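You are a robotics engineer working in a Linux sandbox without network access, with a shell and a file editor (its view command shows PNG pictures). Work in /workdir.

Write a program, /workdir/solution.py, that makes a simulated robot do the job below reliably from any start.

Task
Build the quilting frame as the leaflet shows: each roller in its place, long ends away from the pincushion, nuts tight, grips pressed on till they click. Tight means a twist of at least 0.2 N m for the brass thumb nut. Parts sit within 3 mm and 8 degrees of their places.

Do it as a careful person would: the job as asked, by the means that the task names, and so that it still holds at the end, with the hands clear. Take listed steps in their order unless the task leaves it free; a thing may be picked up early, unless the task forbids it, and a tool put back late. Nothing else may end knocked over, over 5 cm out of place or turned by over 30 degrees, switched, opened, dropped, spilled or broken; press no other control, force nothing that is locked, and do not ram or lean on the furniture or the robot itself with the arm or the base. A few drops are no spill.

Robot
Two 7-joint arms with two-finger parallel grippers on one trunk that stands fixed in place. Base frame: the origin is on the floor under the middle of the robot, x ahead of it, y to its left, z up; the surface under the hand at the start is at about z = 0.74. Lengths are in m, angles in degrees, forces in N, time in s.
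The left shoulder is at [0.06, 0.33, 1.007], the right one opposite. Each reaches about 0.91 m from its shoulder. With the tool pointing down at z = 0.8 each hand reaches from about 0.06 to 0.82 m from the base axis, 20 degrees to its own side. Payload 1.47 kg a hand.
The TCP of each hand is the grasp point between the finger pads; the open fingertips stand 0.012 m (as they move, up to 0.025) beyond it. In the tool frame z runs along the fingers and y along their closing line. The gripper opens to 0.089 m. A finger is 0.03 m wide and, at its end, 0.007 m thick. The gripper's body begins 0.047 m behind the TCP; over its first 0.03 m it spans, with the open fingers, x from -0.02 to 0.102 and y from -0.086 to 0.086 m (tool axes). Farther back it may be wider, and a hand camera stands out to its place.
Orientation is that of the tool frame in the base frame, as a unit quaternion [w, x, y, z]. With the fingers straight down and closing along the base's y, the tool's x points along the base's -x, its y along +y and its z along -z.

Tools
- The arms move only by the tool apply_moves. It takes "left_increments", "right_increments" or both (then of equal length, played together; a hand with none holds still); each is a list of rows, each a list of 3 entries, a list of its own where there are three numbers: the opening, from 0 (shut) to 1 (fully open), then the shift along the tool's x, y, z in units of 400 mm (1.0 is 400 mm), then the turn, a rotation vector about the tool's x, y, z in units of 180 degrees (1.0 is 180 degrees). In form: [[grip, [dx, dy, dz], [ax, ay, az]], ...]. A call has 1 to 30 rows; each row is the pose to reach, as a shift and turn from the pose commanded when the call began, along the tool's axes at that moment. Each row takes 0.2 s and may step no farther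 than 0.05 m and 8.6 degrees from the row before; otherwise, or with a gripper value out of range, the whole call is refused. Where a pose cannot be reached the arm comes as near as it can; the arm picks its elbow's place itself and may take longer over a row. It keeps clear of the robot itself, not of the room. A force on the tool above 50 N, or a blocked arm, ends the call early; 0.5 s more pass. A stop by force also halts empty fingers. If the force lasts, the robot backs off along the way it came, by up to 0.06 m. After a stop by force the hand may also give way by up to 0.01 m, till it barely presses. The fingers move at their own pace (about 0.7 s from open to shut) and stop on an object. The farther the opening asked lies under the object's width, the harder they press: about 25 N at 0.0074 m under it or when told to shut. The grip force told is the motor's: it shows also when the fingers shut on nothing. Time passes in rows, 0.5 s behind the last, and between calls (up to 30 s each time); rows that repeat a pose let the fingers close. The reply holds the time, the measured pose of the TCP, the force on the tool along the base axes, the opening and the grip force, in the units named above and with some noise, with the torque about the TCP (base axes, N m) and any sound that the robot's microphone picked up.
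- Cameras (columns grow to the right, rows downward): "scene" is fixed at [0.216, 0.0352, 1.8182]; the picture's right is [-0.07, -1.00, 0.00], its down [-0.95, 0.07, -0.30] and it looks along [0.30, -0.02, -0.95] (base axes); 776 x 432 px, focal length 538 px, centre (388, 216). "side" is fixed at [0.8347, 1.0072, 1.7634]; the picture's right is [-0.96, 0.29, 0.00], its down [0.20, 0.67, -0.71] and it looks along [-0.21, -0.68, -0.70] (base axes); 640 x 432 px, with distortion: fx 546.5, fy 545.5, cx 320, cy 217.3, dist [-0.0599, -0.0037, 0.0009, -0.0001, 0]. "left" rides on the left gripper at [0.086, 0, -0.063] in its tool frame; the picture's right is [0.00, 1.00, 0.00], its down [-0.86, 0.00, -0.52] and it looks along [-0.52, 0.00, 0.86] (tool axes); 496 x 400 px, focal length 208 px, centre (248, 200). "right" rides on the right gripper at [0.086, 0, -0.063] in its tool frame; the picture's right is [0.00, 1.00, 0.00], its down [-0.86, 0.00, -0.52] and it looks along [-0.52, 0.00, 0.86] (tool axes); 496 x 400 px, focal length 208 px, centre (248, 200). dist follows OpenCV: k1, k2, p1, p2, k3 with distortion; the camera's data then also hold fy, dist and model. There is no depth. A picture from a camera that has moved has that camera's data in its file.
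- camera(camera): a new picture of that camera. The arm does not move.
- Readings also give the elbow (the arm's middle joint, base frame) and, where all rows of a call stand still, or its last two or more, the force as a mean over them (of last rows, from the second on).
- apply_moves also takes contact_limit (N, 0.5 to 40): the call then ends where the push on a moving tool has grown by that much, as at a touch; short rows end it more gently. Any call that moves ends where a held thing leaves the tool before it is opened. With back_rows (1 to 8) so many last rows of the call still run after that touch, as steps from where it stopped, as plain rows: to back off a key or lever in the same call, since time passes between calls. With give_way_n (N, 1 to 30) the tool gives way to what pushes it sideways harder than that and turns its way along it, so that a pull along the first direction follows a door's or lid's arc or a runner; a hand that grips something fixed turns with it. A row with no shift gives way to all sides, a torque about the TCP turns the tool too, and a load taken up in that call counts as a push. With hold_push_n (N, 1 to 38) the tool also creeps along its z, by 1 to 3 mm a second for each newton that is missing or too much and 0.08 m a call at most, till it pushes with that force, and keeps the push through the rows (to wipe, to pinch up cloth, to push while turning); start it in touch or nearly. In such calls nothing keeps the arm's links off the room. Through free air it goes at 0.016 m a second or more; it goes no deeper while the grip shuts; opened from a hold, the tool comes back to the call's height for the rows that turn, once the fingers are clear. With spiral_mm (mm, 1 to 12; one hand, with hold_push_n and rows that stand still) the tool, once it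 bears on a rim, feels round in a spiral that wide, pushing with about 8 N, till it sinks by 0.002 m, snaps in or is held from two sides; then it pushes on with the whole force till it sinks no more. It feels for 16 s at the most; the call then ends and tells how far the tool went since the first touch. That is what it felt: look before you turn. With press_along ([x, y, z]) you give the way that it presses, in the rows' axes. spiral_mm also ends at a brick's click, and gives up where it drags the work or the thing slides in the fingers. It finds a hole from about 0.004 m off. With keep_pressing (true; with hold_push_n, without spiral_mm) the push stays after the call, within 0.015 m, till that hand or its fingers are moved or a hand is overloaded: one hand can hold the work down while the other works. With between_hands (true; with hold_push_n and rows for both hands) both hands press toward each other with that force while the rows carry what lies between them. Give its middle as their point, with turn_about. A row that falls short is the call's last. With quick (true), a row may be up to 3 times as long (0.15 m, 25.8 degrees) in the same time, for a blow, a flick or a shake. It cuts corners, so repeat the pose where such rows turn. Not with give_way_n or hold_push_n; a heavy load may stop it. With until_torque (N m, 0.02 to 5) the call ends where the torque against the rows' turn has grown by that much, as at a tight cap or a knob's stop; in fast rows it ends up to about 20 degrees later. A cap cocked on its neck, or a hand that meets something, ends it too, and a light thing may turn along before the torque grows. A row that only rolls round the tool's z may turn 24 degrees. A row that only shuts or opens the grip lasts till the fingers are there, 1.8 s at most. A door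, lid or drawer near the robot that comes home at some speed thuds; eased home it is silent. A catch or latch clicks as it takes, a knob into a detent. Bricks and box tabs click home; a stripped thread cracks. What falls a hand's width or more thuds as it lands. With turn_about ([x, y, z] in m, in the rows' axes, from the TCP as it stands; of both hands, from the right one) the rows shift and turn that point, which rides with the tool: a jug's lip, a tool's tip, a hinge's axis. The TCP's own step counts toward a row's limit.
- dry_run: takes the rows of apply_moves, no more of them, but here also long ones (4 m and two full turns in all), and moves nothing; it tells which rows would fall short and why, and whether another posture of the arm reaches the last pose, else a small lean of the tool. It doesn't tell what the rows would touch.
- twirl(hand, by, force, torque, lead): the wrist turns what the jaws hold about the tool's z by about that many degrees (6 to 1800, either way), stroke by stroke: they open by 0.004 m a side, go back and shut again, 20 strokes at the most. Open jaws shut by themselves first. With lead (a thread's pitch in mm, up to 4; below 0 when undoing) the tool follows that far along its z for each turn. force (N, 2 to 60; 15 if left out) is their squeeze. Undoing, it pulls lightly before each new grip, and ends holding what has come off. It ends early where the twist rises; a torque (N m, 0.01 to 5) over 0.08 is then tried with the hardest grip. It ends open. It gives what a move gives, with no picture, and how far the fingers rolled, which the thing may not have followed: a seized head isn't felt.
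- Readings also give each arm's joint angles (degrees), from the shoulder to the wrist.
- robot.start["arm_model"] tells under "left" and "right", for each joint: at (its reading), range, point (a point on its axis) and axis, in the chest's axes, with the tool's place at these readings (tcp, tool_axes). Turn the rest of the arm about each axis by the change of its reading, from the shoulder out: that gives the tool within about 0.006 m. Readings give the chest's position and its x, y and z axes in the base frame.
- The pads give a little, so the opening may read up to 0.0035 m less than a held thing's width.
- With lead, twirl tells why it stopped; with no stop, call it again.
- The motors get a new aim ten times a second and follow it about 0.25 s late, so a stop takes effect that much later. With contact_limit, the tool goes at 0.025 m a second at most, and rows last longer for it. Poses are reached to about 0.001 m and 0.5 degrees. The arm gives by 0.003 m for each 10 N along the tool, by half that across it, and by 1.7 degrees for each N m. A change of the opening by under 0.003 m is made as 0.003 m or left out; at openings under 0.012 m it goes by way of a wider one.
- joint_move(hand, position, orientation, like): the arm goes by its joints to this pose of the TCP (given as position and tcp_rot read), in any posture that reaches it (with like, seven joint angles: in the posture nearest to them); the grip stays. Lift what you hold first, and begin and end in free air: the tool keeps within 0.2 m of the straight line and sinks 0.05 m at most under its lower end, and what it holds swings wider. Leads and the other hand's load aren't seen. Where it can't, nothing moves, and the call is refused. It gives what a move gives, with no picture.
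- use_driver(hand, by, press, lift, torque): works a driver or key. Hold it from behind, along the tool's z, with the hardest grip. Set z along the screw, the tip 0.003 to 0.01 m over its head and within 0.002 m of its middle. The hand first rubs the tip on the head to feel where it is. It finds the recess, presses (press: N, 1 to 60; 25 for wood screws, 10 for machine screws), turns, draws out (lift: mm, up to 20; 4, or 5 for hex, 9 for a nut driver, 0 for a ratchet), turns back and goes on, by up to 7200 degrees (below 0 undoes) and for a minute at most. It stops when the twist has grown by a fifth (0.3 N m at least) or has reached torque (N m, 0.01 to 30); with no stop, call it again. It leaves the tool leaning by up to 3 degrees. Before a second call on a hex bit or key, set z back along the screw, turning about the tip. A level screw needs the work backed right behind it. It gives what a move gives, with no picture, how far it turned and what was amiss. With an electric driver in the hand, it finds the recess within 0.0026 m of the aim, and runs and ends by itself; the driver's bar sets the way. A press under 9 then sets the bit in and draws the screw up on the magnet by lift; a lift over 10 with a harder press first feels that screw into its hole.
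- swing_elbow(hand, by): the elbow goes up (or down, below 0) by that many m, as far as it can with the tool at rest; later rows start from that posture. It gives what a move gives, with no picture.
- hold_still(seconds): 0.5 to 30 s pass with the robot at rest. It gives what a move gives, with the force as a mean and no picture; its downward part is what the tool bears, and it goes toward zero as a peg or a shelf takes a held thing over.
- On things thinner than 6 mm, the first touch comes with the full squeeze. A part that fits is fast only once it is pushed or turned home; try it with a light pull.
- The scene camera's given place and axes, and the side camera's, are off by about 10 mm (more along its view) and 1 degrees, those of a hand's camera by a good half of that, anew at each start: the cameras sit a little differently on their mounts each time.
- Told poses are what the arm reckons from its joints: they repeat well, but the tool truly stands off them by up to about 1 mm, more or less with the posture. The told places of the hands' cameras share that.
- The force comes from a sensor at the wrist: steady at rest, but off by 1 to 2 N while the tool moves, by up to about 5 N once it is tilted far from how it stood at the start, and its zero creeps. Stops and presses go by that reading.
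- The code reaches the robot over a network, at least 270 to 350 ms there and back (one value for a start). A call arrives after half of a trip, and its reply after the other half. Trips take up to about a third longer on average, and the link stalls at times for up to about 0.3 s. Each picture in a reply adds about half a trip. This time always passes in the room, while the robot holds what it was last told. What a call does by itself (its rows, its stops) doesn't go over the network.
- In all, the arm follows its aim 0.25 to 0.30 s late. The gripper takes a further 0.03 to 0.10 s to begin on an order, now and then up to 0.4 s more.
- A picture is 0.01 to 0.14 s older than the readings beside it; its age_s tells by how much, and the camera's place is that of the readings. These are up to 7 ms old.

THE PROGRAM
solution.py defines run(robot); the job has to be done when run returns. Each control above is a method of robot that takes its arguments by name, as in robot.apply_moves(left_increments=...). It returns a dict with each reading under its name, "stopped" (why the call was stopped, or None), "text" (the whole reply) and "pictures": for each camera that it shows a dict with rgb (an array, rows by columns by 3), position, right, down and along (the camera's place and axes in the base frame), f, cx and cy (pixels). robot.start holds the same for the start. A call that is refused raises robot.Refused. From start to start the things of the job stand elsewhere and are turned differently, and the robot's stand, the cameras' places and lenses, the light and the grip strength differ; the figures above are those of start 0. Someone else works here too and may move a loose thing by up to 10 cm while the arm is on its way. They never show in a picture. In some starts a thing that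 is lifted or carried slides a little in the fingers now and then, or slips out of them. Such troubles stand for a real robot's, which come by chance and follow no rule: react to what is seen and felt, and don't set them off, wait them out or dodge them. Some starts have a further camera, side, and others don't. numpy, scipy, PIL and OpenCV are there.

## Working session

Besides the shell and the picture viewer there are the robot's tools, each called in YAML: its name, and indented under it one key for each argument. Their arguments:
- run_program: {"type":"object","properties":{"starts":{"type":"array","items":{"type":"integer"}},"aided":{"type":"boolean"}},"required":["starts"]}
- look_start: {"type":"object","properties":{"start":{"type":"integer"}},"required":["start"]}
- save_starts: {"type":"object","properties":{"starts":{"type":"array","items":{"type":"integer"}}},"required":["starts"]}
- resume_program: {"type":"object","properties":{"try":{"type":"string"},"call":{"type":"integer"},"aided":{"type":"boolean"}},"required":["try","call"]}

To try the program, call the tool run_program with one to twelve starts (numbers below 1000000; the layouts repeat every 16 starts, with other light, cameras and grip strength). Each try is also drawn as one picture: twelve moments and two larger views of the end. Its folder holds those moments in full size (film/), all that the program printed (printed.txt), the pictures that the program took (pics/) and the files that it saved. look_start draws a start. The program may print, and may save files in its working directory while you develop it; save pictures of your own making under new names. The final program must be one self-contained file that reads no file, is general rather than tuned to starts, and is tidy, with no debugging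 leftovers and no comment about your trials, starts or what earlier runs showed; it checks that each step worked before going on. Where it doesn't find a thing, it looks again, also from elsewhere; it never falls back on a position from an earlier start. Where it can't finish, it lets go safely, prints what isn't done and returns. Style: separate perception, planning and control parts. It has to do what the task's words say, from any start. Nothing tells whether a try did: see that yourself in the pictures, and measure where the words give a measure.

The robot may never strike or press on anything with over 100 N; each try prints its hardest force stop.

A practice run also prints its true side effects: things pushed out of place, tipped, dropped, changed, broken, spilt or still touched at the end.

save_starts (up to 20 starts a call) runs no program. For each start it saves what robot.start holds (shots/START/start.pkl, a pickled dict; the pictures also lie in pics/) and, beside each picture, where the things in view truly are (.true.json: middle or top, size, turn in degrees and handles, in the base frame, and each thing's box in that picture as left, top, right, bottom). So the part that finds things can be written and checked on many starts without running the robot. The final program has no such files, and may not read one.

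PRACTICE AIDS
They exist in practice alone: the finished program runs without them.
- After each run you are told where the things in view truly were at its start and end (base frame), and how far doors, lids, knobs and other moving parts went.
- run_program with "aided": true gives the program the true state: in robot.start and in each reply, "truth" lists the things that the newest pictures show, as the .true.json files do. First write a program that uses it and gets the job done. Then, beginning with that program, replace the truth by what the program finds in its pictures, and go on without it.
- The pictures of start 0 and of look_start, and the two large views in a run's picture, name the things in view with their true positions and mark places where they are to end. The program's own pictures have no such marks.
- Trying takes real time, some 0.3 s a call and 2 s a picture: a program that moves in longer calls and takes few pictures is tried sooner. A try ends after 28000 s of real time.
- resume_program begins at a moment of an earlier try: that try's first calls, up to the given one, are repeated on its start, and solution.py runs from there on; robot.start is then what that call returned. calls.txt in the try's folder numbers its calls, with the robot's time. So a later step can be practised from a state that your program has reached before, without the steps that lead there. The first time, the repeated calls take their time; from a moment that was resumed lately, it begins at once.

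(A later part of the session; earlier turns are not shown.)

run_program:
  starts: [264,266,267,268,269,270,271,272,273,274,275,276]

```text
start 264: the program ran to its end; ended at 1697 s after 828 calls; force stops 0; side effects: none; picture: runs/040_start264/film.png
truly, at the start (base frame, m): quilting frame base middle [0.557, 0.038, 0.807], turned -90.0 degrees; round leg middle [0.311, 0.247, 0.75], turned 95.0 degrees; round leg middle [0.417, 0.123, 0.766], turned -90.0 degrees; round leg middle [0.404, 0.048, 0.766], turned 106.0 degrees; round leg middle [0.42, -0.212, 0.766], turned 26.0 degrees; notched cheek middle [0.547, -0.197, 0.763], turned -90.0 degrees; top bar middle [0.616, -0.307, 0.752], turned 91.0 degrees; notched cheek middle [0.547, -0.25, 0.763], turned -90.0 degrees; top bar middle [0.547, -0.356, 0.752], turned -90.0 degrees; cloth roller middle [0.517, 0.329, 0.767], turned 90.0 degrees; cloth roller middle [0.517, 0.269, 0.767], turned 90.0 degrees; cloth roller middle [0.517, 0.389, 0.767], turned 90.0 degrees; pincushion middle [0.482, -0.302, 0.765], turned 24.0 degrees; brass thumb nut middle [0.351, 0.1, 0.753], turned 153.0 degrees; brass thumb nut middle [0.318, 0.16, 0.747], turned 110.0 degrees; brass thumb nut middle [0.428, 0.184, 0.753], turned 174.0 degrees
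truly, at the end (base frame, m): quilting frame base middle [0.559, 0.049, 0.807], turned -89.0 degrees; round leg middle [0.637, 0.131, 0.786], turned 111.0 degrees; round leg middle [0.481, 0.128, 0.786], turned -68.0 degrees; round leg middle [0.483, -0.092, 0.786], turned 57.0 degrees; round leg middle [0.639, -0.09, 0.786], turned 92.0 degrees; notched cheek middle [0.558, 0.129, 0.823], turned -89.0 degrees; top bar middle [0.559, 0.129, 0.846], turned 90.0 degrees; notched cheek middle [0.561, -0.09, 0.823], turned -89.0 degrees; top bar middle [0.561, -0.091, 0.846], turned -90.0 degrees; cloth roller middle [0.514, 0.011, 0.833], turned 0.0 degrees; cloth roller middle [0.56, 0.012, 0.833], turned 0.0 degrees; cloth roller middle [0.605, 0.012, 0.833], turned 1.0 degrees; pincushion middle [0.558, 0.179, 0.785], turned -154.0 degrees; brass thumb nut middle [0.483, -0.091, 0.859], turned -6.0 degrees; brass thumb nut middle [0.48, 0.129, 0.859], turned 126.0 degrees; brass thumb nut middle [0.636, 0.13, 0.859], turned 58.0 degrees
Setback: a grip is not where it was.
The frame is built.

start 266: the program ran to its end; ended at 1648 s after 790 calls; force stops 0; side effects: none; picture: runs/040_start266/film.png
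truly, at the start (base frame, m): quilting frame base middle [0.607, 0.138, 0.807], turned -90.0 degrees; round leg middle [0.366, 0.25, 0.76], turned -137.0 degrees; round leg middle [0.467, 0.223, 0.766], turned -90.0 degrees; round leg middle [0.483, 0.145, 0.766], turned 15.0 degrees; round leg middle [0.44, 0.069, 0.766], turned 5.0 degrees; notched cheek middle [0.597, -0.097, 0.763], turned -90.0 degrees; top bar middle [0.597, -0.203, 0.752], turned -90.0 degrees; notched cheek middle [0.597, -0.15, 0.763], turned -90.0 degrees; top bar middle [0.573, -0.262, 0.752], turned 95.0 degrees; cloth roller middle [0.567, 0.429, 0.767], turned 90.0 degrees; cloth roller middle [0.567, 0.369, 0.767], turned 90.0 degrees; cloth roller middle [0.567, 0.489, 0.767], turned 90.0 degrees; pincushion middle [0.464, 0.003, 0.765], turned -90.0 degrees; brass thumb nut middle [0.371, 0.119, 0.748], turned 14.0 degrees; brass thumb nut middle [0.385, 0.343, 0.753], turned 172.0 degrees; brass thumb nut middle [0.374, 0.179, 0.751], turned -113.0 degrees
truly, at the end (base frame, m): quilting frame base middle [0.611, 0.151, 0.807], turned -88.0 degrees; round leg middle [0.686, 0.233, 0.786], turned -166.0 degrees; round leg middle [0.531, 0.229, 0.786], turned -72.0 degrees; round leg middle [0.693, 0.014, 0.786], turned -21.0 degrees; round leg middle [0.537, 0.009, 0.786], turned 12.0 degrees; notched cheek middle [0.608, 0.232, 0.823], turned -88.0 degrees; top bar middle [0.608, 0.231, 0.846], turned -89.0 degrees; notched cheek middle [0.616, 0.012, 0.823], turned -88.0 degrees; top bar middle [0.616, 0.011, 0.846], turned 92.0 degrees; cloth roller middle [0.565, 0.112, 0.833], turned 2.0 degrees; cloth roller middle [0.612, 0.114, 0.833], turned 2.0 degrees; cloth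 roller middle [0.658, 0.116, 0.833], turned 2.0 degrees; pincushion middle [0.607, 0.281, 0.785], turned 32.0 degrees; brass thumb nut middle [0.686, 0.234, 0.859], turned 49.0 degrees; brass thumb nut middle [0.537, 0.009, 0.859], turned 109.0 degrees; brass thumb nut middle [0.53, 0.229, 0.859], turned -45.0 degrees
The frame is built.

start 267: the program ran to its end; ended at 1671 s after 804 calls; force stops 0; side effects: none; picture: runs/040_start267/film.png
truly, at the start (base frame, m): quilting frame base middle [0.557, 0.038, 0.807], turned -90.0 degrees; round leg middle [0.338, 0.226, 0.766], turned -45.0 degrees; round leg middle [0.312, 0.101, 0.76], turned -129.0 degrees; round leg middle [0.417, 0.063, 0.766], turned -90.0 degrees; round leg middle [0.407, -0.089, 0.766], turned 108.0 degrees; notched cheek middle [0.574, -0.181, 0.763], turned 99.0 degrees; top bar middle [0.547, -0.303, 0.752], turned -90.0 degrees; notched cheek middle [0.547, -0.25, 0.763], turned -90.0 degrees; top bar middle [0.547, -0.356, 0.752], turned -90.0 degrees; cloth roller middle [0.517, 0.329, 0.767], turned 90.0 degrees; cloth roller middle [0.517, 0.269, 0.767], turned 90.0 degrees; cloth roller middle [0.517, 0.389, 0.767], turned 90.0 degrees; pincushion middle [0.411, -0.239, 0.765], turned -115.0 degrees; brass thumb nut middle [0.379, 0.102, 0.753], turned -77.0 degrees; brass thumb nut middle [0.412, 0.188, 0.753], turned -68.0 degrees; brass thumb nut middle [0.313, -0.152, 0.747], turned 179.0 degrees
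truly, at the end (base frame, m): quilting frame base middle [0.561, 0.049, 0.807], turned -89.0 degrees; round leg middle [0.481, 0.128, 0.786], turned -128.0 degrees; round leg middle [0.638, 0.13, 0.786], turned -136.0 degrees; round leg middle [0.641, -0.09, 0.786], turned -74.0 degrees; round leg middle [0.485, -0.093, 0.786], turned 129.0 degrees; notched cheek middle [0.56, 0.129, 0.823], turned 91.0 degrees; top bar middle [0.56, 0.13, 0.846], turned -89.0 degrees; notched cheek middle [0.564, -0.091, 0.823], turned -89.0 degrees; top bar middle [0.564, -0.091, 0.846], turned -89.0 degrees; cloth roller middle [0.516, 0.011, 0.833], turned 1.0 degrees; cloth roller middle [0.562, 0.011, 0.833], turned 1.0 degrees; cloth roller middle [0.608, 0.012, 0.833], turned 1.0 degrees; pincushion middle [0.559, 0.178, 0.785], turned -128.0 degrees; brass thumb nut middle [0.482, 0.128, 0.859], turned -61.0 degrees; brass thumb nut middle [0.638, 0.13, 0.859], turned 159.0 degrees; brass thumb nut middle [0.485, -0.092, 0.859], turned 78.0 degrees
Setback: a leg is not where it was.
The frame is built.

start 268: the program ran to its end; ended at 1624 s after 803 calls; force stops 0; side effects: none; picture: runs/040_start268/film.png
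truly, at the start (base frame, m): quilting frame base middle [0.557, 0.138, 0.807], turned -90.0 degrees; round leg middle [0.417, 0.283, 0.766], turned -90.0 degrees; round leg middle [0.348, 0.098, 0.766], turned 92.0 degrees; round leg middle [0.413, 0.063, 0.766], turned -135.0 degrees; round leg middle [0.43, 0.168, 0.766], turned -178.0 degrees; notched cheek middle [0.53, -0.216, 0.763], turned 79.0 degrees; top bar middle [0.506, -0.057, 0.752], turned 88.0 degrees; notched cheek middle [0.609, -0.129, 0.763], turned -81.0 degrees; top bar middle [0.499, -0.289, 0.752], turned 98.0 degrees; cloth roller middle [0.517, 0.429, 0.767], turned 90.0 degrees; cloth roller middle [0.517, 0.369, 0.767], turned 90.0 degrees; cloth roller middle [0.517, 0.489, 0.767], turned 90.0 degrees; pincushion middle [0.414, 0.003, 0.765], turned -90.0 degrees; brass thumb nut middle [0.314, 0.306, 0.747], turned -79.0 degrees; brass thumb nut middle [0.38, 0.279, 0.753], turned 84.0 degrees; brass thumb nut middle [0.322, 0.372, 0.748], turned -143.0 degrees
truly, at the end (base frame, m): quilting frame base middle [0.56, 0.148, 0.807], turned -89.0 degrees; round leg middle [0.637, 0.23, 0.786], turned -169.0 degrees; round leg middle [0.642, 0.009, 0.786], turned 101.0 degrees; round leg middle [0.485, 0.006, 0.786], turned -146.0 degrees; round leg middle [0.481, 0.226, 0.786], turned 162.0 degrees; notched cheek middle [0.563, 0.008, 0.823], turned 91.0 degrees; top bar middle [0.559, 0.228, 0.846], turned -89.0 degrees; notched cheek middle [0.559, 0.228, 0.823], turned 91.0 degrees; top bar middle [0.564, 0.008, 0.846], turned 91.0 degrees; cloth roller middle [0.515, 0.109, 0.833], turned 1.0 degrees; cloth roller middle [0.561, 0.11, 0.833], turned 1.0 degrees; cloth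 roller middle [0.607, 0.112, 0.833], turned 1.0 degrees; pincushion middle [0.558, 0.279, 0.785], turned 135.0 degrees; brass thumb nut middle [0.637, 0.229, 0.859], turned 151.0 degrees; brass thumb nut middle [0.485, 0.006, 0.859], turned -32.0 degrees; brass thumb nut middle [0.481, 0.226, 0.859], turned 159.0 degrees
The frame is built.

start 269: the program ran to its end; ended at 1848 s after 863 calls; force stops 0; side effects: none; picture: runs/040_start269/film.png
truly, at the start (base frame, m): quilting frame base middle [0.668, 0.074, 0.807], turned -88.0 degrees; round leg middle [0.435, 0.183, 0.766], turned -51.0 degrees; round leg middle [0.457, -0.14, 0.766], turned 66.0 degrees; round leg middle [0.639, -0.157, 0.766], turned -36.0 degrees; round leg middle [0.464, 0.038, 0.766], turned 1.0 degrees; notched cheek middle [0.647, -0.197, 0.763], turned -90.0 degrees; top bar middle [0.647, -0.303, 0.752], turned -90.0 degrees; notched cheek middle [0.647, -0.25, 0.763], turned -90.0 degrees; top bar middle [0.673, -0.44, 0.746], turned -107.0 degrees; cloth roller middle [0.617, 0.329, 0.767], turned 90.0 degrees; cloth roller middle [0.617, 0.269, 0.767], turned 90.0 degrees; cloth roller middle [0.617, 0.389, 0.767], turned 90.0 degrees; pincushion middle [0.501, -0.259, 0.765], turned 164.0 degrees; brass thumb nut middle [0.426, 0.255, 0.751], turned 58.0 degrees; brass thumb nut middle [0.423, 0.134, 0.748], turned 81.0 degrees; brass thumb nut middle [0.423, 0.034, 0.748], turned 1.0 degrees
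truly, at the end (base frame, m): quilting frame base middle [0.671, 0.087, 0.807], turned -86.0 degrees; round leg middle [0.743, 0.171, 0.786], turned 78.0 degrees; round leg middle [0.758, -0.048, 0.786], turned -116.0 degrees; round leg middle [0.602, -0.058, 0.786], turned -92.0 degrees; round leg middle [0.587, 0.162, 0.786], turned -2.0 degrees; notched cheek middle [0.666, 0.167, 0.823], turned -86.0 degrees; top bar middle [0.665, 0.167, 0.846], turned -86.0 degrees; notched cheek middle [0.68, -0.053, 0.823], turned -87.0 degrees; top bar middle [0.68, -0.053, 0.846], turned -86.0 degrees; cloth roller middle [0.627, 0.046, 0.833], turned 4.0 degrees; cloth roller middle [0.674, 0.049, 0.833], turned 4.0 degrees; cloth roller middle [0.719, 0.053, 0.833], turned 4.0 degrees; pincushion middle [0.662, 0.216, 0.785], turned 137.0 degrees; brass thumb nut middle [0.588, 0.161, 0.859], turned 115.0 degrees; brass thumb nut middle [0.743, 0.172, 0.859], turned 104.0 degrees; brass thumb nut middle [0.602, -0.058, 0.859], turned 47.0 degrees
Setback: the grip slipped out of the right hand.
The frame is built.

start 270: the program ran to its end; ended at 1734 s after 810 calls; force stops 0; side effects: none; picture: runs/040_start270/film.png
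truly, at the start (base frame, m): quilting frame base middle [0.657, 0.138, 0.807], turned -90.0 degrees; round leg middle [0.413, 0.016, 0.76], turned -75.0 degrees; round leg middle [0.439, 0.339, 0.766], turned 86.0 degrees; round leg middle [0.512, -0.128, 0.766], turned -16.0 degrees; round leg middle [0.502, 0.147, 0.766], turned 125.0 degrees; notched cheek middle [0.647, -0.097, 0.763], turned -90.0 degrees; top bar middle [0.647, -0.203, 0.752], turned -90.0 degrees; notched cheek middle [0.647, -0.15, 0.763], turned -90.0 degrees; top bar middle [0.647, -0.256, 0.752], turned -90.0 degrees; cloth roller middle [0.617, 0.429, 0.767], turned 90.0 degrees; cloth roller middle [0.617, 0.369, 0.767], turned 90.0 degrees; cloth roller middle [0.617, 0.489, 0.767], turned 90.0 degrees; pincushion middle [0.517, 0.048, 0.765], turned 82.0 degrees; brass thumb nut middle [0.416, 0.227, 0.747], turned 93.0 degrees; brass thumb nut middle [0.532, 0.193, 0.753], turned 8.0 degrees; brass thumb nut middle [0.413, 0.274, 0.747], turned 158.0 degrees
truly, at the end (base frame, m): quilting frame base middle [0.655, 0.153, 0.807], turned -90.0 degrees; round leg middle [0.732, 0.013, 0.786], turned 85.0 degrees; round leg middle [0.577, 0.234, 0.786], turned 91.0 degrees; round leg middle [0.576, 0.013, 0.786], turned 17.0 degrees; round leg middle [0.733, 0.233, 0.786], turned -162.0 degrees; notched cheek middle [0.656, 0.233, 0.823], turned -90.0 degrees; top bar middle [0.655, 0.233, 0.846], turned -90.0 degrees; notched cheek middle [0.653, 0.013, 0.823], turned -90.0 degrees; top bar middle [0.654, 0.013, 0.846], turned -91.0 degrees; cloth roller middle [0.609, 0.116, 0.833], turned -1.0 degrees; cloth roller middle [0.655, 0.115, 0.833], turned -1.0 degrees; cloth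 roller middle [0.7, 0.114, 0.833], turned -1.0 degrees; pincushion middle [0.656, 0.283, 0.785], turned -11.0 degrees; brass thumb nut middle [0.733, 0.233, 0.859], turned 168.0 degrees; brass thumb nut middle [0.576, 0.013, 0.859], turned 81.0 degrees; brass thumb nut middle [0.577, 0.233, 0.859], turned 159.0 degrees
Setback: the hand did not close on a grip.
The frame is built.

start 271: the program ran to its end; ended at 1732 s after 862 calls; force stops 0; side effects: none; picture: runs/040_start271/film.png
truly, at the start (base frame, m): quilting frame base middle [0.607, 0.138, 0.807], turned -90.0 degrees; round leg middle [0.385, 0.331, 0.766], turned -16.0 degrees; round leg middle [0.467, 0.223, 0.766], turned -90.0 degrees; round leg middle [0.467, 0.163, 0.766], turned -90.0 degrees; round leg middle [0.461, -0.212, 0.766], turned -41.0 degrees; notched cheek middle [0.597, -0.097, 0.763], turned -90.0 degrees; top bar middle [0.597, -0.203, 0.752], turned -90.0 degrees; notched cheek middle [0.597, -0.15, 0.763], turned -90.0 degrees; top bar middle [0.547, -0.297, 0.751], turned 113.0 degrees; cloth roller middle [0.567, 0.429, 0.767], turned 90.0 degrees; cloth roller middle [0.567, 0.369, 0.767], turned 90.0 degrees; cloth roller middle [0.567, 0.489, 0.767], turned 90.0 degrees; pincushion middle [0.474, -0.008, 0.765], turned -1.0 degrees; brass thumb nut middle [0.412, 0.283, 0.753], turned 90.0 degrees; brass thumb nut middle [0.39, 0.382, 0.753], turned 70.0 degrees; brass thumb nut middle [0.401, 0.238, 0.753], turned -48.0 degrees
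truly, at the end (base frame, m): quilting frame base middle [0.611, 0.15, 0.807], turned -88.0 degrees; round leg middle [0.531, 0.229, 0.786], turned -44.0 degrees; round leg middle [0.687, 0.232, 0.786], turned -161.0 degrees; round leg middle [0.537, 0.009, 0.786], turned -133.0 degrees; round leg middle [0.693, 0.012, 0.786], turned 90.0 degrees; notched cheek middle [0.609, 0.231, 0.823], turned -89.0 degrees; top bar middle [0.61, 0.231, 0.846], turned -89.0 degrees; notched cheek middle [0.615, 0.011, 0.823], turned -88.0 degrees; top bar middle [0.615, 0.011, 0.846], turned 91.0 degrees; cloth roller middle [0.566, 0.112, 0.833], turned 1.0 degrees; cloth roller middle [0.612, 0.113, 0.833], turned 2.0 degrees; cloth roller middle [0.658, 0.115, 0.833], turned 2.0 degrees; pincushion middle [0.607, 0.281, 0.785], turned -102.0 degrees; brass thumb nut middle [0.531, 0.228, 0.859], turned -84.0 degrees; brass thumb nut middle [0.537, 0.008, 0.859], turned -28.0 degrees; brass thumb nut middle [0.693, 0.012, 0.859], turned -133.0 degrees
Setback: a leg is not where it was.
The frame is built.

start 272: the program ran to its end; ended at 1636 s after 795 calls; force stops 0; side effects: none; picture: runs/040_start272/film.png
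truly, at the start (base frame, m): quilting frame base middle [0.606, 0.162, 0.807], turned -86.0 degrees; round leg middle [0.389, 0.389, 0.766], turned 14.0 degrees; round leg middle [0.391, 0.171, 0.766], turned -88.0 degrees; round leg middle [0.439, -0.094, 0.766], turned 164.0 degrees; round leg middle [0.473, 0.035, 0.766], turned -101.0 degrees; notched cheek middle [0.597, -0.097, 0.763], turned -90.0 degrees; top bar middle [0.597, -0.203, 0.752], turned -90.0 degrees; notched cheek middle [0.597, -0.15, 0.763], turned -90.0 degrees; top bar middle [0.575, -0.264, 0.752], turned -82.0 degrees; cloth roller middle [0.567, 0.429, 0.767], turned 90.0 degrees; cloth roller middle [0.567, 0.369, 0.767], turned 90.0 degrees; cloth roller middle [0.567, 0.489, 0.767], turned 90.0 degrees; pincushion middle [0.426, -0.231, 0.765], turned 162.0 degrees; brass thumb nut middle [0.413, 0.241, 0.753], turned -61.0 degrees; brass thumb nut middle [0.367, 0.212, 0.747], turned -13.0 degrees; brass thumb nut middle [0.365, -0.079, 0.747], turned -87.0 degrees
truly, at the end (base frame, m): quilting frame base middle [0.609, 0.175, 0.807], turned -84.0 degrees; round leg middle [0.524, 0.246, 0.786], turned 10.0 degrees; round leg middle [0.678, 0.263, 0.786], turned -115.0 degrees; round leg middle [0.547, 0.028, 0.786], turned 179.0 degrees; round leg middle [0.702, 0.045, 0.786], turned -119.0 degrees; notched cheek middle [0.601, 0.255, 0.823], turned -84.0 degrees; top bar middle [0.601, 0.255, 0.846], turned -84.0 degrees; notched cheek middle [0.624, 0.036, 0.823], turned -84.0 degrees; top bar middle [0.625, 0.036, 0.846], turned -84.0 degrees; cloth roller middle [0.567, 0.133, 0.833], turned 6.0 degrees; cloth roller middle [0.614, 0.138, 0.833], turned 6.0 degrees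; cloth roller middle [0.659, 0.143, 0.833], turned 6.0 degrees; pincushion middle [0.595, 0.305, 0.785], turned -132.0 degrees; brass thumb nut middle [0.678, 0.263, 0.859], turned -156.0 degrees; brass thumb nut middle [0.523, 0.246, 0.859], turned -97.0 degrees; brass thumb nut middle [0.547, 0.028, 0.859], turned -58.0 degrees
The frame is built.

start 273: the program ran to its end; ended at 1643 s after 786 calls; force stops 0; side effects: none; picture: runs/040_start273/film.png
truly, at the start (base frame, m): quilting frame base middle [0.557, 0.088, 0.807], turned -90.0 degrees; round leg middle [0.316, 0.132, 0.76], turned -156.0 degrees; round leg middle [0.428, 0.182, 0.766], turned 125.0 degrees; round leg middle [0.37, 0.053, 0.766], turned -86.0 degrees; round leg middle [0.417, 0.053, 0.766], turned -90.0 degrees; notched cheek middle [0.547, -0.147, 0.763], turned -90.0 degrees; top bar middle [0.547, -0.253, 0.752], turned -90.0 degrees; notched cheek middle [0.547, -0.2, 0.763], turned -90.0 degrees; top bar middle [0.558, -0.357, 0.75], turned -104.0 degrees; cloth roller middle [0.517, 0.379, 0.767], turned 90.0 degrees; cloth roller middle [0.517, 0.319, 0.767], turned 90.0 degrees; cloth roller middle [0.517, 0.439, 0.767], turned 90.0 degrees; pincushion middle [0.42, -0.079, 0.765], turned -85.0 degrees; brass thumb nut middle [0.314, 0.227, 0.747], turned -130.0 degrees; brass thumb nut middle [0.395, 0.234, 0.753], turned -145.0 degrees; brass thumb nut middle [0.324, 0.054, 0.748], turned -69.0 degrees
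truly, at the end (base frame, m): quilting frame base middle [0.559, 0.098, 0.807], turned -89.0 degrees; round leg middle [0.635, 0.179, 0.786], turned 176.0 degrees; round leg middle [0.479, 0.176, 0.786], turned 105.0 degrees; round leg middle [0.641, -0.04, 0.786], turned -80.0 degrees; round leg middle [0.485, -0.044, 0.786], turned -81.0 degrees; notched cheek middle [0.557, 0.178, 0.823], turned -88.0 degrees; top bar middle [0.558, 0.178, 0.846], turned -89.0 degrees; notched cheek middle [0.563, -0.042, 0.823], turned -89.0 degrees; top bar middle [0.563, -0.042, 0.846], turned 91.0 degrees; cloth roller middle [0.514, 0.059, 0.833], turned 1.0 degrees; cloth roller middle [0.56, 0.06, 0.833], turned 1.0 degrees; cloth roller middle [0.606, 0.062, 0.833], turned 2.0 degrees; pincushion middle [0.556, 0.228, 0.785], turned 126.0 degrees; brass thumb nut middle [0.479, 0.176, 0.859], turned 144.0 degrees; brass thumb nut middle [0.635, 0.18, 0.859], turned 101.0 degrees; brass thumb nut middle [0.641, -0.04, 0.859], turned -52.0 degrees
The frame is built.

start 274: the program ran to its end; ended at 2084 s after 990 calls; force stops 0; side effects: none; picture: runs/040_start274/film.png
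truly, at the start (base frame, m): quilting frame base middle [0.557, 0.088, 0.807], turned -90.0 degrees; round leg middle [0.431, 0.204, 0.766], turned -137.0 degrees; round leg middle [0.318, 0.08, 0.76], turned -101.0 degrees; round leg middle [0.406, -0.13, 0.766], turned -43.0 degrees; round leg middle [0.426, 0.099, 0.766], turned -175.0 degrees; notched cheek middle [0.547, -0.147, 0.763], turned -90.0 degrees; top bar middle [0.654, -0.242, 0.752], turned 95.0 degrees; notched cheek middle [0.547, -0.2, 0.763], turned -90.0 degrees; top bar middle [0.547, -0.306, 0.752], turned -90.0 degrees; cloth roller middle [0.517, 0.379, 0.767], turned 90.0 degrees; cloth roller middle [0.517, 0.319, 0.767], turned 90.0 degrees; cloth roller middle [0.517, 0.439, 0.767], turned 90.0 degrees; pincushion middle [0.414, -0.047, 0.765], turned -90.0 degrees; brass thumb nut middle [0.315, 0.287, 0.747], turned 0.0 degrees; brass thumb nut middle [0.356, 0.215, 0.753], turned -155.0 degrees; brass thumb nut middle [0.317, 0.131, 0.747], turned 4.0 degrees
truly, at the end (base frame, m): quilting frame base middle [0.56, 0.101, 0.807], turned -89.0 degrees; round leg middle [0.637, 0.182, 0.786], turned 133.0 degrees; round leg middle [0.641, -0.038, 0.786], turned -121.0 degrees; round leg middle [0.485, -0.041, 0.786], turned -27.0 degrees; round leg middle [0.48, 0.179, 0.786], turned 162.0 degrees; notched cheek middle [0.559, 0.18, 0.823], turned -89.0 degrees; top bar middle [0.563, -0.04, 0.846], turned -89.0 degrees; notched cheek middle [0.563, -0.04, 0.823], turned -89.0 degrees; top bar middle [0.558, 0.18, 0.846], turned 91.0 degrees; cloth roller middle [0.515, 0.062, 0.833], turned 1.0 degrees; cloth roller middle [0.561, 0.062, 0.833], turned 1.0 degrees; cloth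 roller middle [0.607, 0.063, 0.833], turned 1.0 degrees; pincushion middle [0.558, 0.231, 0.785], turned 135.0 degrees; brass thumb nut middle [0.48, 0.179, 0.859], turned -115.0 degrees; brass thumb nut middle [0.636, 0.182, 0.859], turned 152.0 degrees; brass thumb nut middle [0.485, -0.041, 0.859], turned -97.0 degrees
Setback: the bar does not go on.
Setback: the bar does not go on.
Setback: the bar has to be taken anew.
Setback: the bar does not go on.
Setback: the bar does not go on.
Setback: the bar has to be taken anew.
Setback: a bar lies otherwise than it seemed.
The frame is built.

start 275: the program ran to its end; ended at 1888 s after 892 calls; force stops 0; side effects: none; picture: runs/040_start275/film.png
truly, at the start (base frame, m): quilting frame base middle [0.657, 0.088, 0.807], turned -90.0 degrees; round leg middle [0.517, 0.233, 0.766], turned -90.0 degrees; round leg middle [0.517, 0.173, 0.766], turned -90.0 degrees; round leg middle [0.517, 0.113, 0.766], turned -90.0 degrees; round leg middle [0.517, 0.053, 0.766], turned -90.0 degrees; notched cheek middle [0.647, -0.147, 0.763], turned -90.0 degrees; top bar middle [0.647, -0.253, 0.752], turned -90.0 degrees; notched cheek middle [0.523, -0.176, 0.763], turned -177.0 degrees; top bar middle [0.602, -0.351, 0.751], turned 116.0 degrees; cloth roller middle [0.617, 0.379, 0.767], turned 90.0 degrees; cloth roller middle [0.617, 0.319, 0.767], turned 90.0 degrees; cloth roller middle [0.617, 0.439, 0.767], turned 90.0 degrees; pincushion middle [0.518, -0.002, 0.765], turned -150.0 degrees; brass thumb nut middle [0.425, 0.355, 0.751], turned 153.0 degrees; brass thumb nut middle [0.418, 0.23, 0.747], turned -66.0 degrees; brass thumb nut middle [0.445, 0.014, 0.753], turned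 54.0 degrees
truly, at the end (base frame, m): quilting frame base middle [0.661, 0.102, 0.807], turned -88.0 degrees; round leg middle [0.581, 0.179, 0.786], turned -13.0 degrees; round leg middle [0.737, 0.186, 0.786], turned -98.0 degrees; round leg middle [0.589, -0.04, 0.786], turned -152.0 degrees; round leg middle [0.744, -0.035, 0.786], turned -96.0 degrees; notched cheek middle [0.659, 0.183, 0.823], turned -88.0 degrees; top bar middle [0.659, 0.183, 0.846], turned -88.0 degrees; notched cheek middle [0.666, -0.037, 0.823], turned 92.0 degrees; top bar middle [0.666, -0.037, 0.846], turned 91.0 degrees; cloth roller middle [0.616, 0.063, 0.833], turned 2.0 degrees; cloth roller middle [0.663, 0.065, 0.833], turned 2.0 degrees; cloth roller middle [0.708, 0.067, 0.833], turned 2.0 degrees; pincushion middle [0.657, 0.233, 0.785], turned 124.0 degrees; brass thumb nut middle [0.744, -0.035, 0.859], turned -44.0 degrees; brass thumb nut middle [0.581, 0.18, 0.859], turned 46.0 degrees; brass thumb nut middle [0.588, -0.04, 0.859], turned 23.0 degrees
Setback: the bar slipped out of the right hand.
Setback: the bar slipped out of the right hand.
Setback: the hand met something over a bar.
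Setback: a bar is not where it was.
Setback: the bar slipped out of the right hand.
Setback: a grip is not where it was.
The frame is built.

start 276: the program ran to its end; ended at 1953 s after 877 calls; force stops 0; side effects: none; picture: runs/040_start276/film.png
truly, at the start (base frame, m): quilting frame base middle [0.707, 0.138, 0.807], turned -90.0 degrees; round leg middle [0.495, 0.233, 0.766], turned 70.0 degrees; round leg middle [0.567, 0.223, 0.766], turned -90.0 degrees; round leg middle [0.554, -0.047, 0.766], turned -103.0 degrees; round leg middle [0.563, 0.074, 0.766], turned -94.0 degrees; notched cheek middle [0.697, -0.097, 0.763], turned -90.0 degrees; top bar middle [0.697, -0.203, 0.752], turned -90.0 degrees; notched cheek middle [0.697, -0.15, 0.763], turned -90.0 degrees; top bar middle [0.626, -0.295, 0.752], turned -53.0 degrees; cloth roller middle [0.667, 0.429, 0.767], turned 90.0 degrees; cloth roller middle [0.667, 0.369, 0.767], turned 90.0 degrees; cloth roller middle [0.667, 0.489, 0.767], turned 90.0 degrees; pincushion middle [0.564, 0.003, 0.765], turned -90.0 degrees; brass thumb nut middle [0.473, 0.283, 0.748], turned 84.0 degrees; brass thumb nut middle [0.529, 0.285, 0.753], turned 172.0 degrees; brass thumb nut middle [0.472, 0.363, 0.75], turned 81.0 degrees
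truly, at the end (base frame, m): quilting frame base middle [0.708, 0.155, 0.807], turned -89.0 degrees; round leg middle [0.629, 0.234, 0.786], turned 86.0 degrees; round leg middle [0.785, 0.236, 0.786], turned -111.0 degrees; round leg middle [0.789, 0.016, 0.786], turned -49.0 degrees; round leg middle [0.632, 0.015, 0.786], turned -143.0 degrees; notched cheek middle [0.708, 0.235, 0.823], turned -89.0 degrees; top bar middle [0.711, 0.015, 0.846], turned -89.0 degrees; notched cheek middle [0.711, 0.014, 0.823], turned -89.0 degrees; top bar middle [0.707, 0.235, 0.846], turned -89.0 degrees; cloth roller middle [0.663, 0.116, 0.833], turned 1.0 degrees; cloth roller middle [0.709, 0.118, 0.833], turned 1.0 degrees; cloth roller middle [0.755, 0.117, 0.833], turned 1.0 degrees; pincushion middle [0.707, 0.286, 0.785], turned 135.0 degrees; brass thumb nut middle [0.788, 0.016, 0.859], turned -15.0 degrees; brass thumb nut middle [0.629, 0.234, 0.859], turned 56.0 degrees; brass thumb nut middle [0.632, 0.014, 0.859], turned 27.0 degrees
Setback: a grip is not where it was.
Setback: a grip is not where it was.
The frame is built.
```

```bash
cd /workdir; ls dev | head -80; ls runs/040_start274; ls runs/040_start274/film; tail -5 runs/040_start274/printed.txt
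```

```text
air.py
ba.pkl
ba.py
base0.py
bind.py
camlist.py
col.pkl
det.py
drill.py
drops.pkl
drops.py
dry.py
dryf.py
e30.py
e31.py
e32.py
e33.py
ed.py
endpics.py
ends.pkl
ends.py
ends2.py
ends3.py
ends4.py
exp1.py
exp_lib.py
felt.py
felt2.py
fing.py
fx.pkl
geo.py
h249.py
heldset.pkl
heldset.py
heldset2.pkl
heldset2.py
heldset3.pkl
heldset3.py
heldset_old.pkl
heldtest.py
ht2.py
ht3.py
ht4.py
kin0.py
lg.sh
lib.py
meas.py
mis.py
mk.sh
mkd.sh
mkdrops.py
mont.py
mounts.pkl
pl.py
plan.py
proxy.py
short.py
slips.py
st2.py
stop.py
strokes.py
t1.py
t2.py
t3.py
t4.py
t5.py
t6.py
t7.py
t8.py
tight.py
trace.py
v1.py
x.py
calls.txt
film
film.png
pics
printed.txt
solution.py
00_0s.png
01_61s.png
02_116s.png
03_189s.png
04_295s.png
05_454s.png
06_737s.png
07_910s.png
08_1124s.png
09_1381s.png
10_1699s.png
11_2084s.png
Setback: the bar does not go on.
Setback: the bar does not go on.
Setback: the bar has to be taken anew.
Setback: a bar lies otherwise than it seemed.
The frame is built.
```

View /workdir/runs/040_start275/film.png

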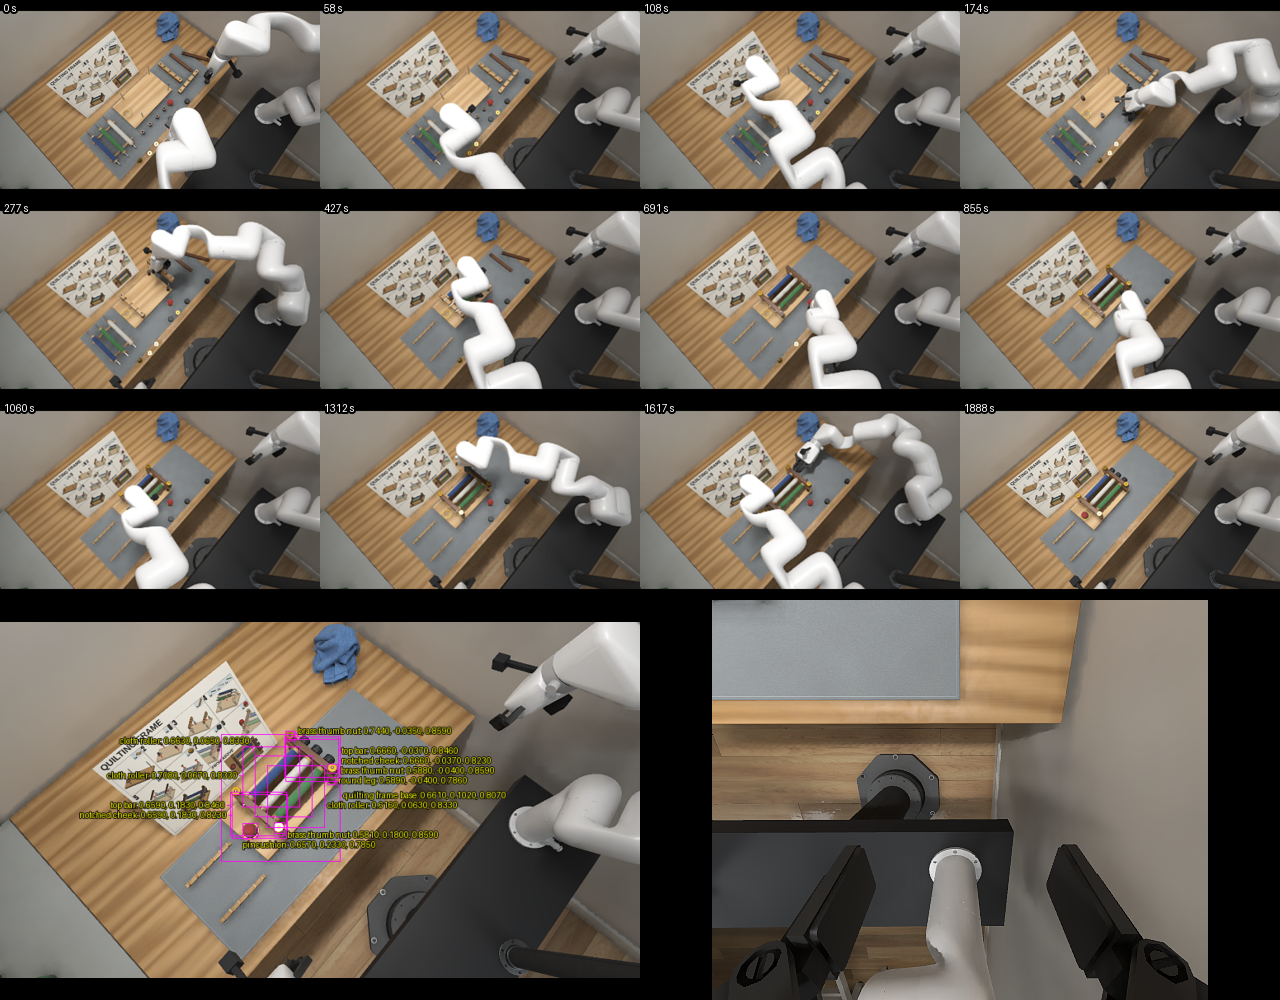

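```bash
cd /workdir; cat dev/endpics.py; echo ------; cat dev/tight.py; echo -----; cat dev/slips.py | head -40; echo ----; cat dev/stop.py | head -30; tail -12 runs/040_start275/calls.txt | cut -c1-220
```

```text
import sys,glob
from PIL import Image,ImageDraw
ims=[]
for run in sorted(glob.glob(f'/workdir/runs/{sys.argv[1]}_start*')):
    f=sorted(glob.glob(run+'/pics/*.png'))
    im=Image.open(f[int(sys.argv[2])]).convert('RGB').rotate(180) if len(sys.argv)>2 else Image.open(sorted(glob.glob(run+'/film/*'))[-1]).convert('RGB').crop((150,80,400,290)).resize((500,420),Image.LANCZOS)
    ImageDraw.Draw(im).text((4,4),run[-3:],fill=(255,255,0)); ims.append(im)
w,h=ims[0].size; W=Image.new('RGB',(4*w,3*h))
for k,i in enumerate(ims): W.paste(i,(k%4*w,k//4*h))
W.save('/workdir/pics/t.png')
------
import glob,re,sys,numpy as np
rows=[]
for f in sorted(glob.glob(f'runs/{sys.argv[1]}_start*/log.txt')):
    L=[l for l in open(f) if 'camera' not in l]
    for i,l in enumerate(L):
        if l.startswith(' TIGHT'):
            T=lambda s: eval(re.search(r'T=(\[.*?\])',s).group(1))
            A=[x for x in L[max(0,i-14):i] if ' T=' in x]
            stop=[x for x in A if 'torque grew' in x]
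            y=[re.search(r'yaw (-?[\d.]+)',x) for x in [x for x in L[i-8:i] if x.startswith(' NUT')][-1:]+[l]]
            near=abs(eval(re.search(r'mine (\[.*?\])',l).group(1))[0])<5 and abs(eval(re.search(r'mine (\[.*?\])',l).group(1))[1])<5 if 'mine' in l else False
            turn=(float(y[1].group(1))-float(y[0].group(1))+180)%360-180 if near and len(y)==2 and all(y) else None
            rows.append((round(T(A[-3])[2]-T(A[-2])[2],2),T(stop[-1])[2] if stop else None,turn,f[5:-8]))
rows.sort(key=lambda r:-r[0]); print(len(rows)); print(*rows[:14],sep='\n'); print(np.percentile([r[0] for r in rows],[0,10,50,90,100])); print(np.percentile([r[1] for r in rows if r[1] is not None],[0,10,50,90,100])); print(sorted(r[2] for r in rows if r[2] is not None)[:12])
-----
import glob,re,pickle,numpy as np,sys
for f in sorted(glob.glob('runs/0[123]*_start*/log.txt')):
    if int(f.split('start')[1].split('/')[0])>=800000: continue
    L=open(f).read().split('\n')
    for i,l in enumerate(L):
        m=re.search(r'Setback: the (.*) slipped out of',l)
        if not m: continue
        c=[x for x in L[:i] if x.startswith('  #')]; last=c[-1]; n=int(re.match(r'  #(\d+)',last).group(1))
        p=np.array(eval(re.search(r'p=(\[.*?\])',last).group(1)))/1000
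        k=[j for j,x in enumerate(c) if re.search(r'g=2\d',x) is None and 'camera' not in x and j<len(c)-1][-1]
        def truth(nn,after):
            fs=sorted(glob.glob(f[:-7]+'p[0-9]*.pkl')); fs=[x for x in fs if (int(x.split('/')[-1][1:5])>nn)==after]
            if not fs: return []
            name=m.group(1).split()[-1]
            return [(np.array(t['centre']),t['tilt']) for t in (pickle.load(open(fs[0 if after else -1],'rb')).get('truth') or []) if name in t['name']]
        a,b=truth(n,False),truth(n,True)
        new=[(q,t) for q,t in b if all(np.linalg.norm(q-r)>0.004 for r,_ in a)]
        print(f[5:-8],m.group(1),last.split()[2],'calls since grip',len(c)-1-k-1,p.round(2),[(q.round(2).tolist(),t,round(np.linalg.norm((q-p)[:2]),2)) for q,t in new][:2])
----

_fit0 = Fitter.fit
def _fit(self, arm, seat, place):
    if _ROBOT[0].n > 345: raise RuntimeError('dev stop')
    try: return _fit0(self, arm, seat, place)
    finally:
        if _ROBOT[0].n > 338: raise RuntimeError('dev stop')
Fitter.fit = _fit
Job.withdraw = lambda self: None
881 1866.2 s apply_moves
882 1871.1 s apply_moves
883 1871.4 s camera
884 1873.4 s apply_moves
885 1875.4 s apply_moves
886 1876.5 s apply_moves
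887 1878.0 s apply_moves
888 1880.1 s apply_moves
889 1880.5 s camera
890 1882.8 s apply_moves
891 1884.5 s apply_moves
892 1887.8 s joint_move
```

```bash
cd /workdir; python dev/endpics.py 040; cp pics/t.png pics/end040_film.png; ls runs/040_start275/pics | tail -6; python dev/endpics.py 040 -1; cp pics/t.png pics/end040_hand.png; grep -c Setback runs/040_start*/printed.txt
```

```text
947_left.json
947_left.png
950_left.json
950_left.png
956_left.json
956_left.png
runs/040_start264/printed.txt:1
runs/040_start266/printed.txt:0
runs/040_start267/printed.txt:1
runs/040_start268/printed.txt:0
runs/040_start269/printed.txt:1
runs/040_start270/printed.txt:1
runs/040_start271/printed.txt:1
runs/040_start272/printed.txt:0
runs/040_start273/printed.txt:0
runs/040_start274/printed.txt:7
runs/040_start275/printed.txt:6
runs/040_start276/printed.txt:2
```

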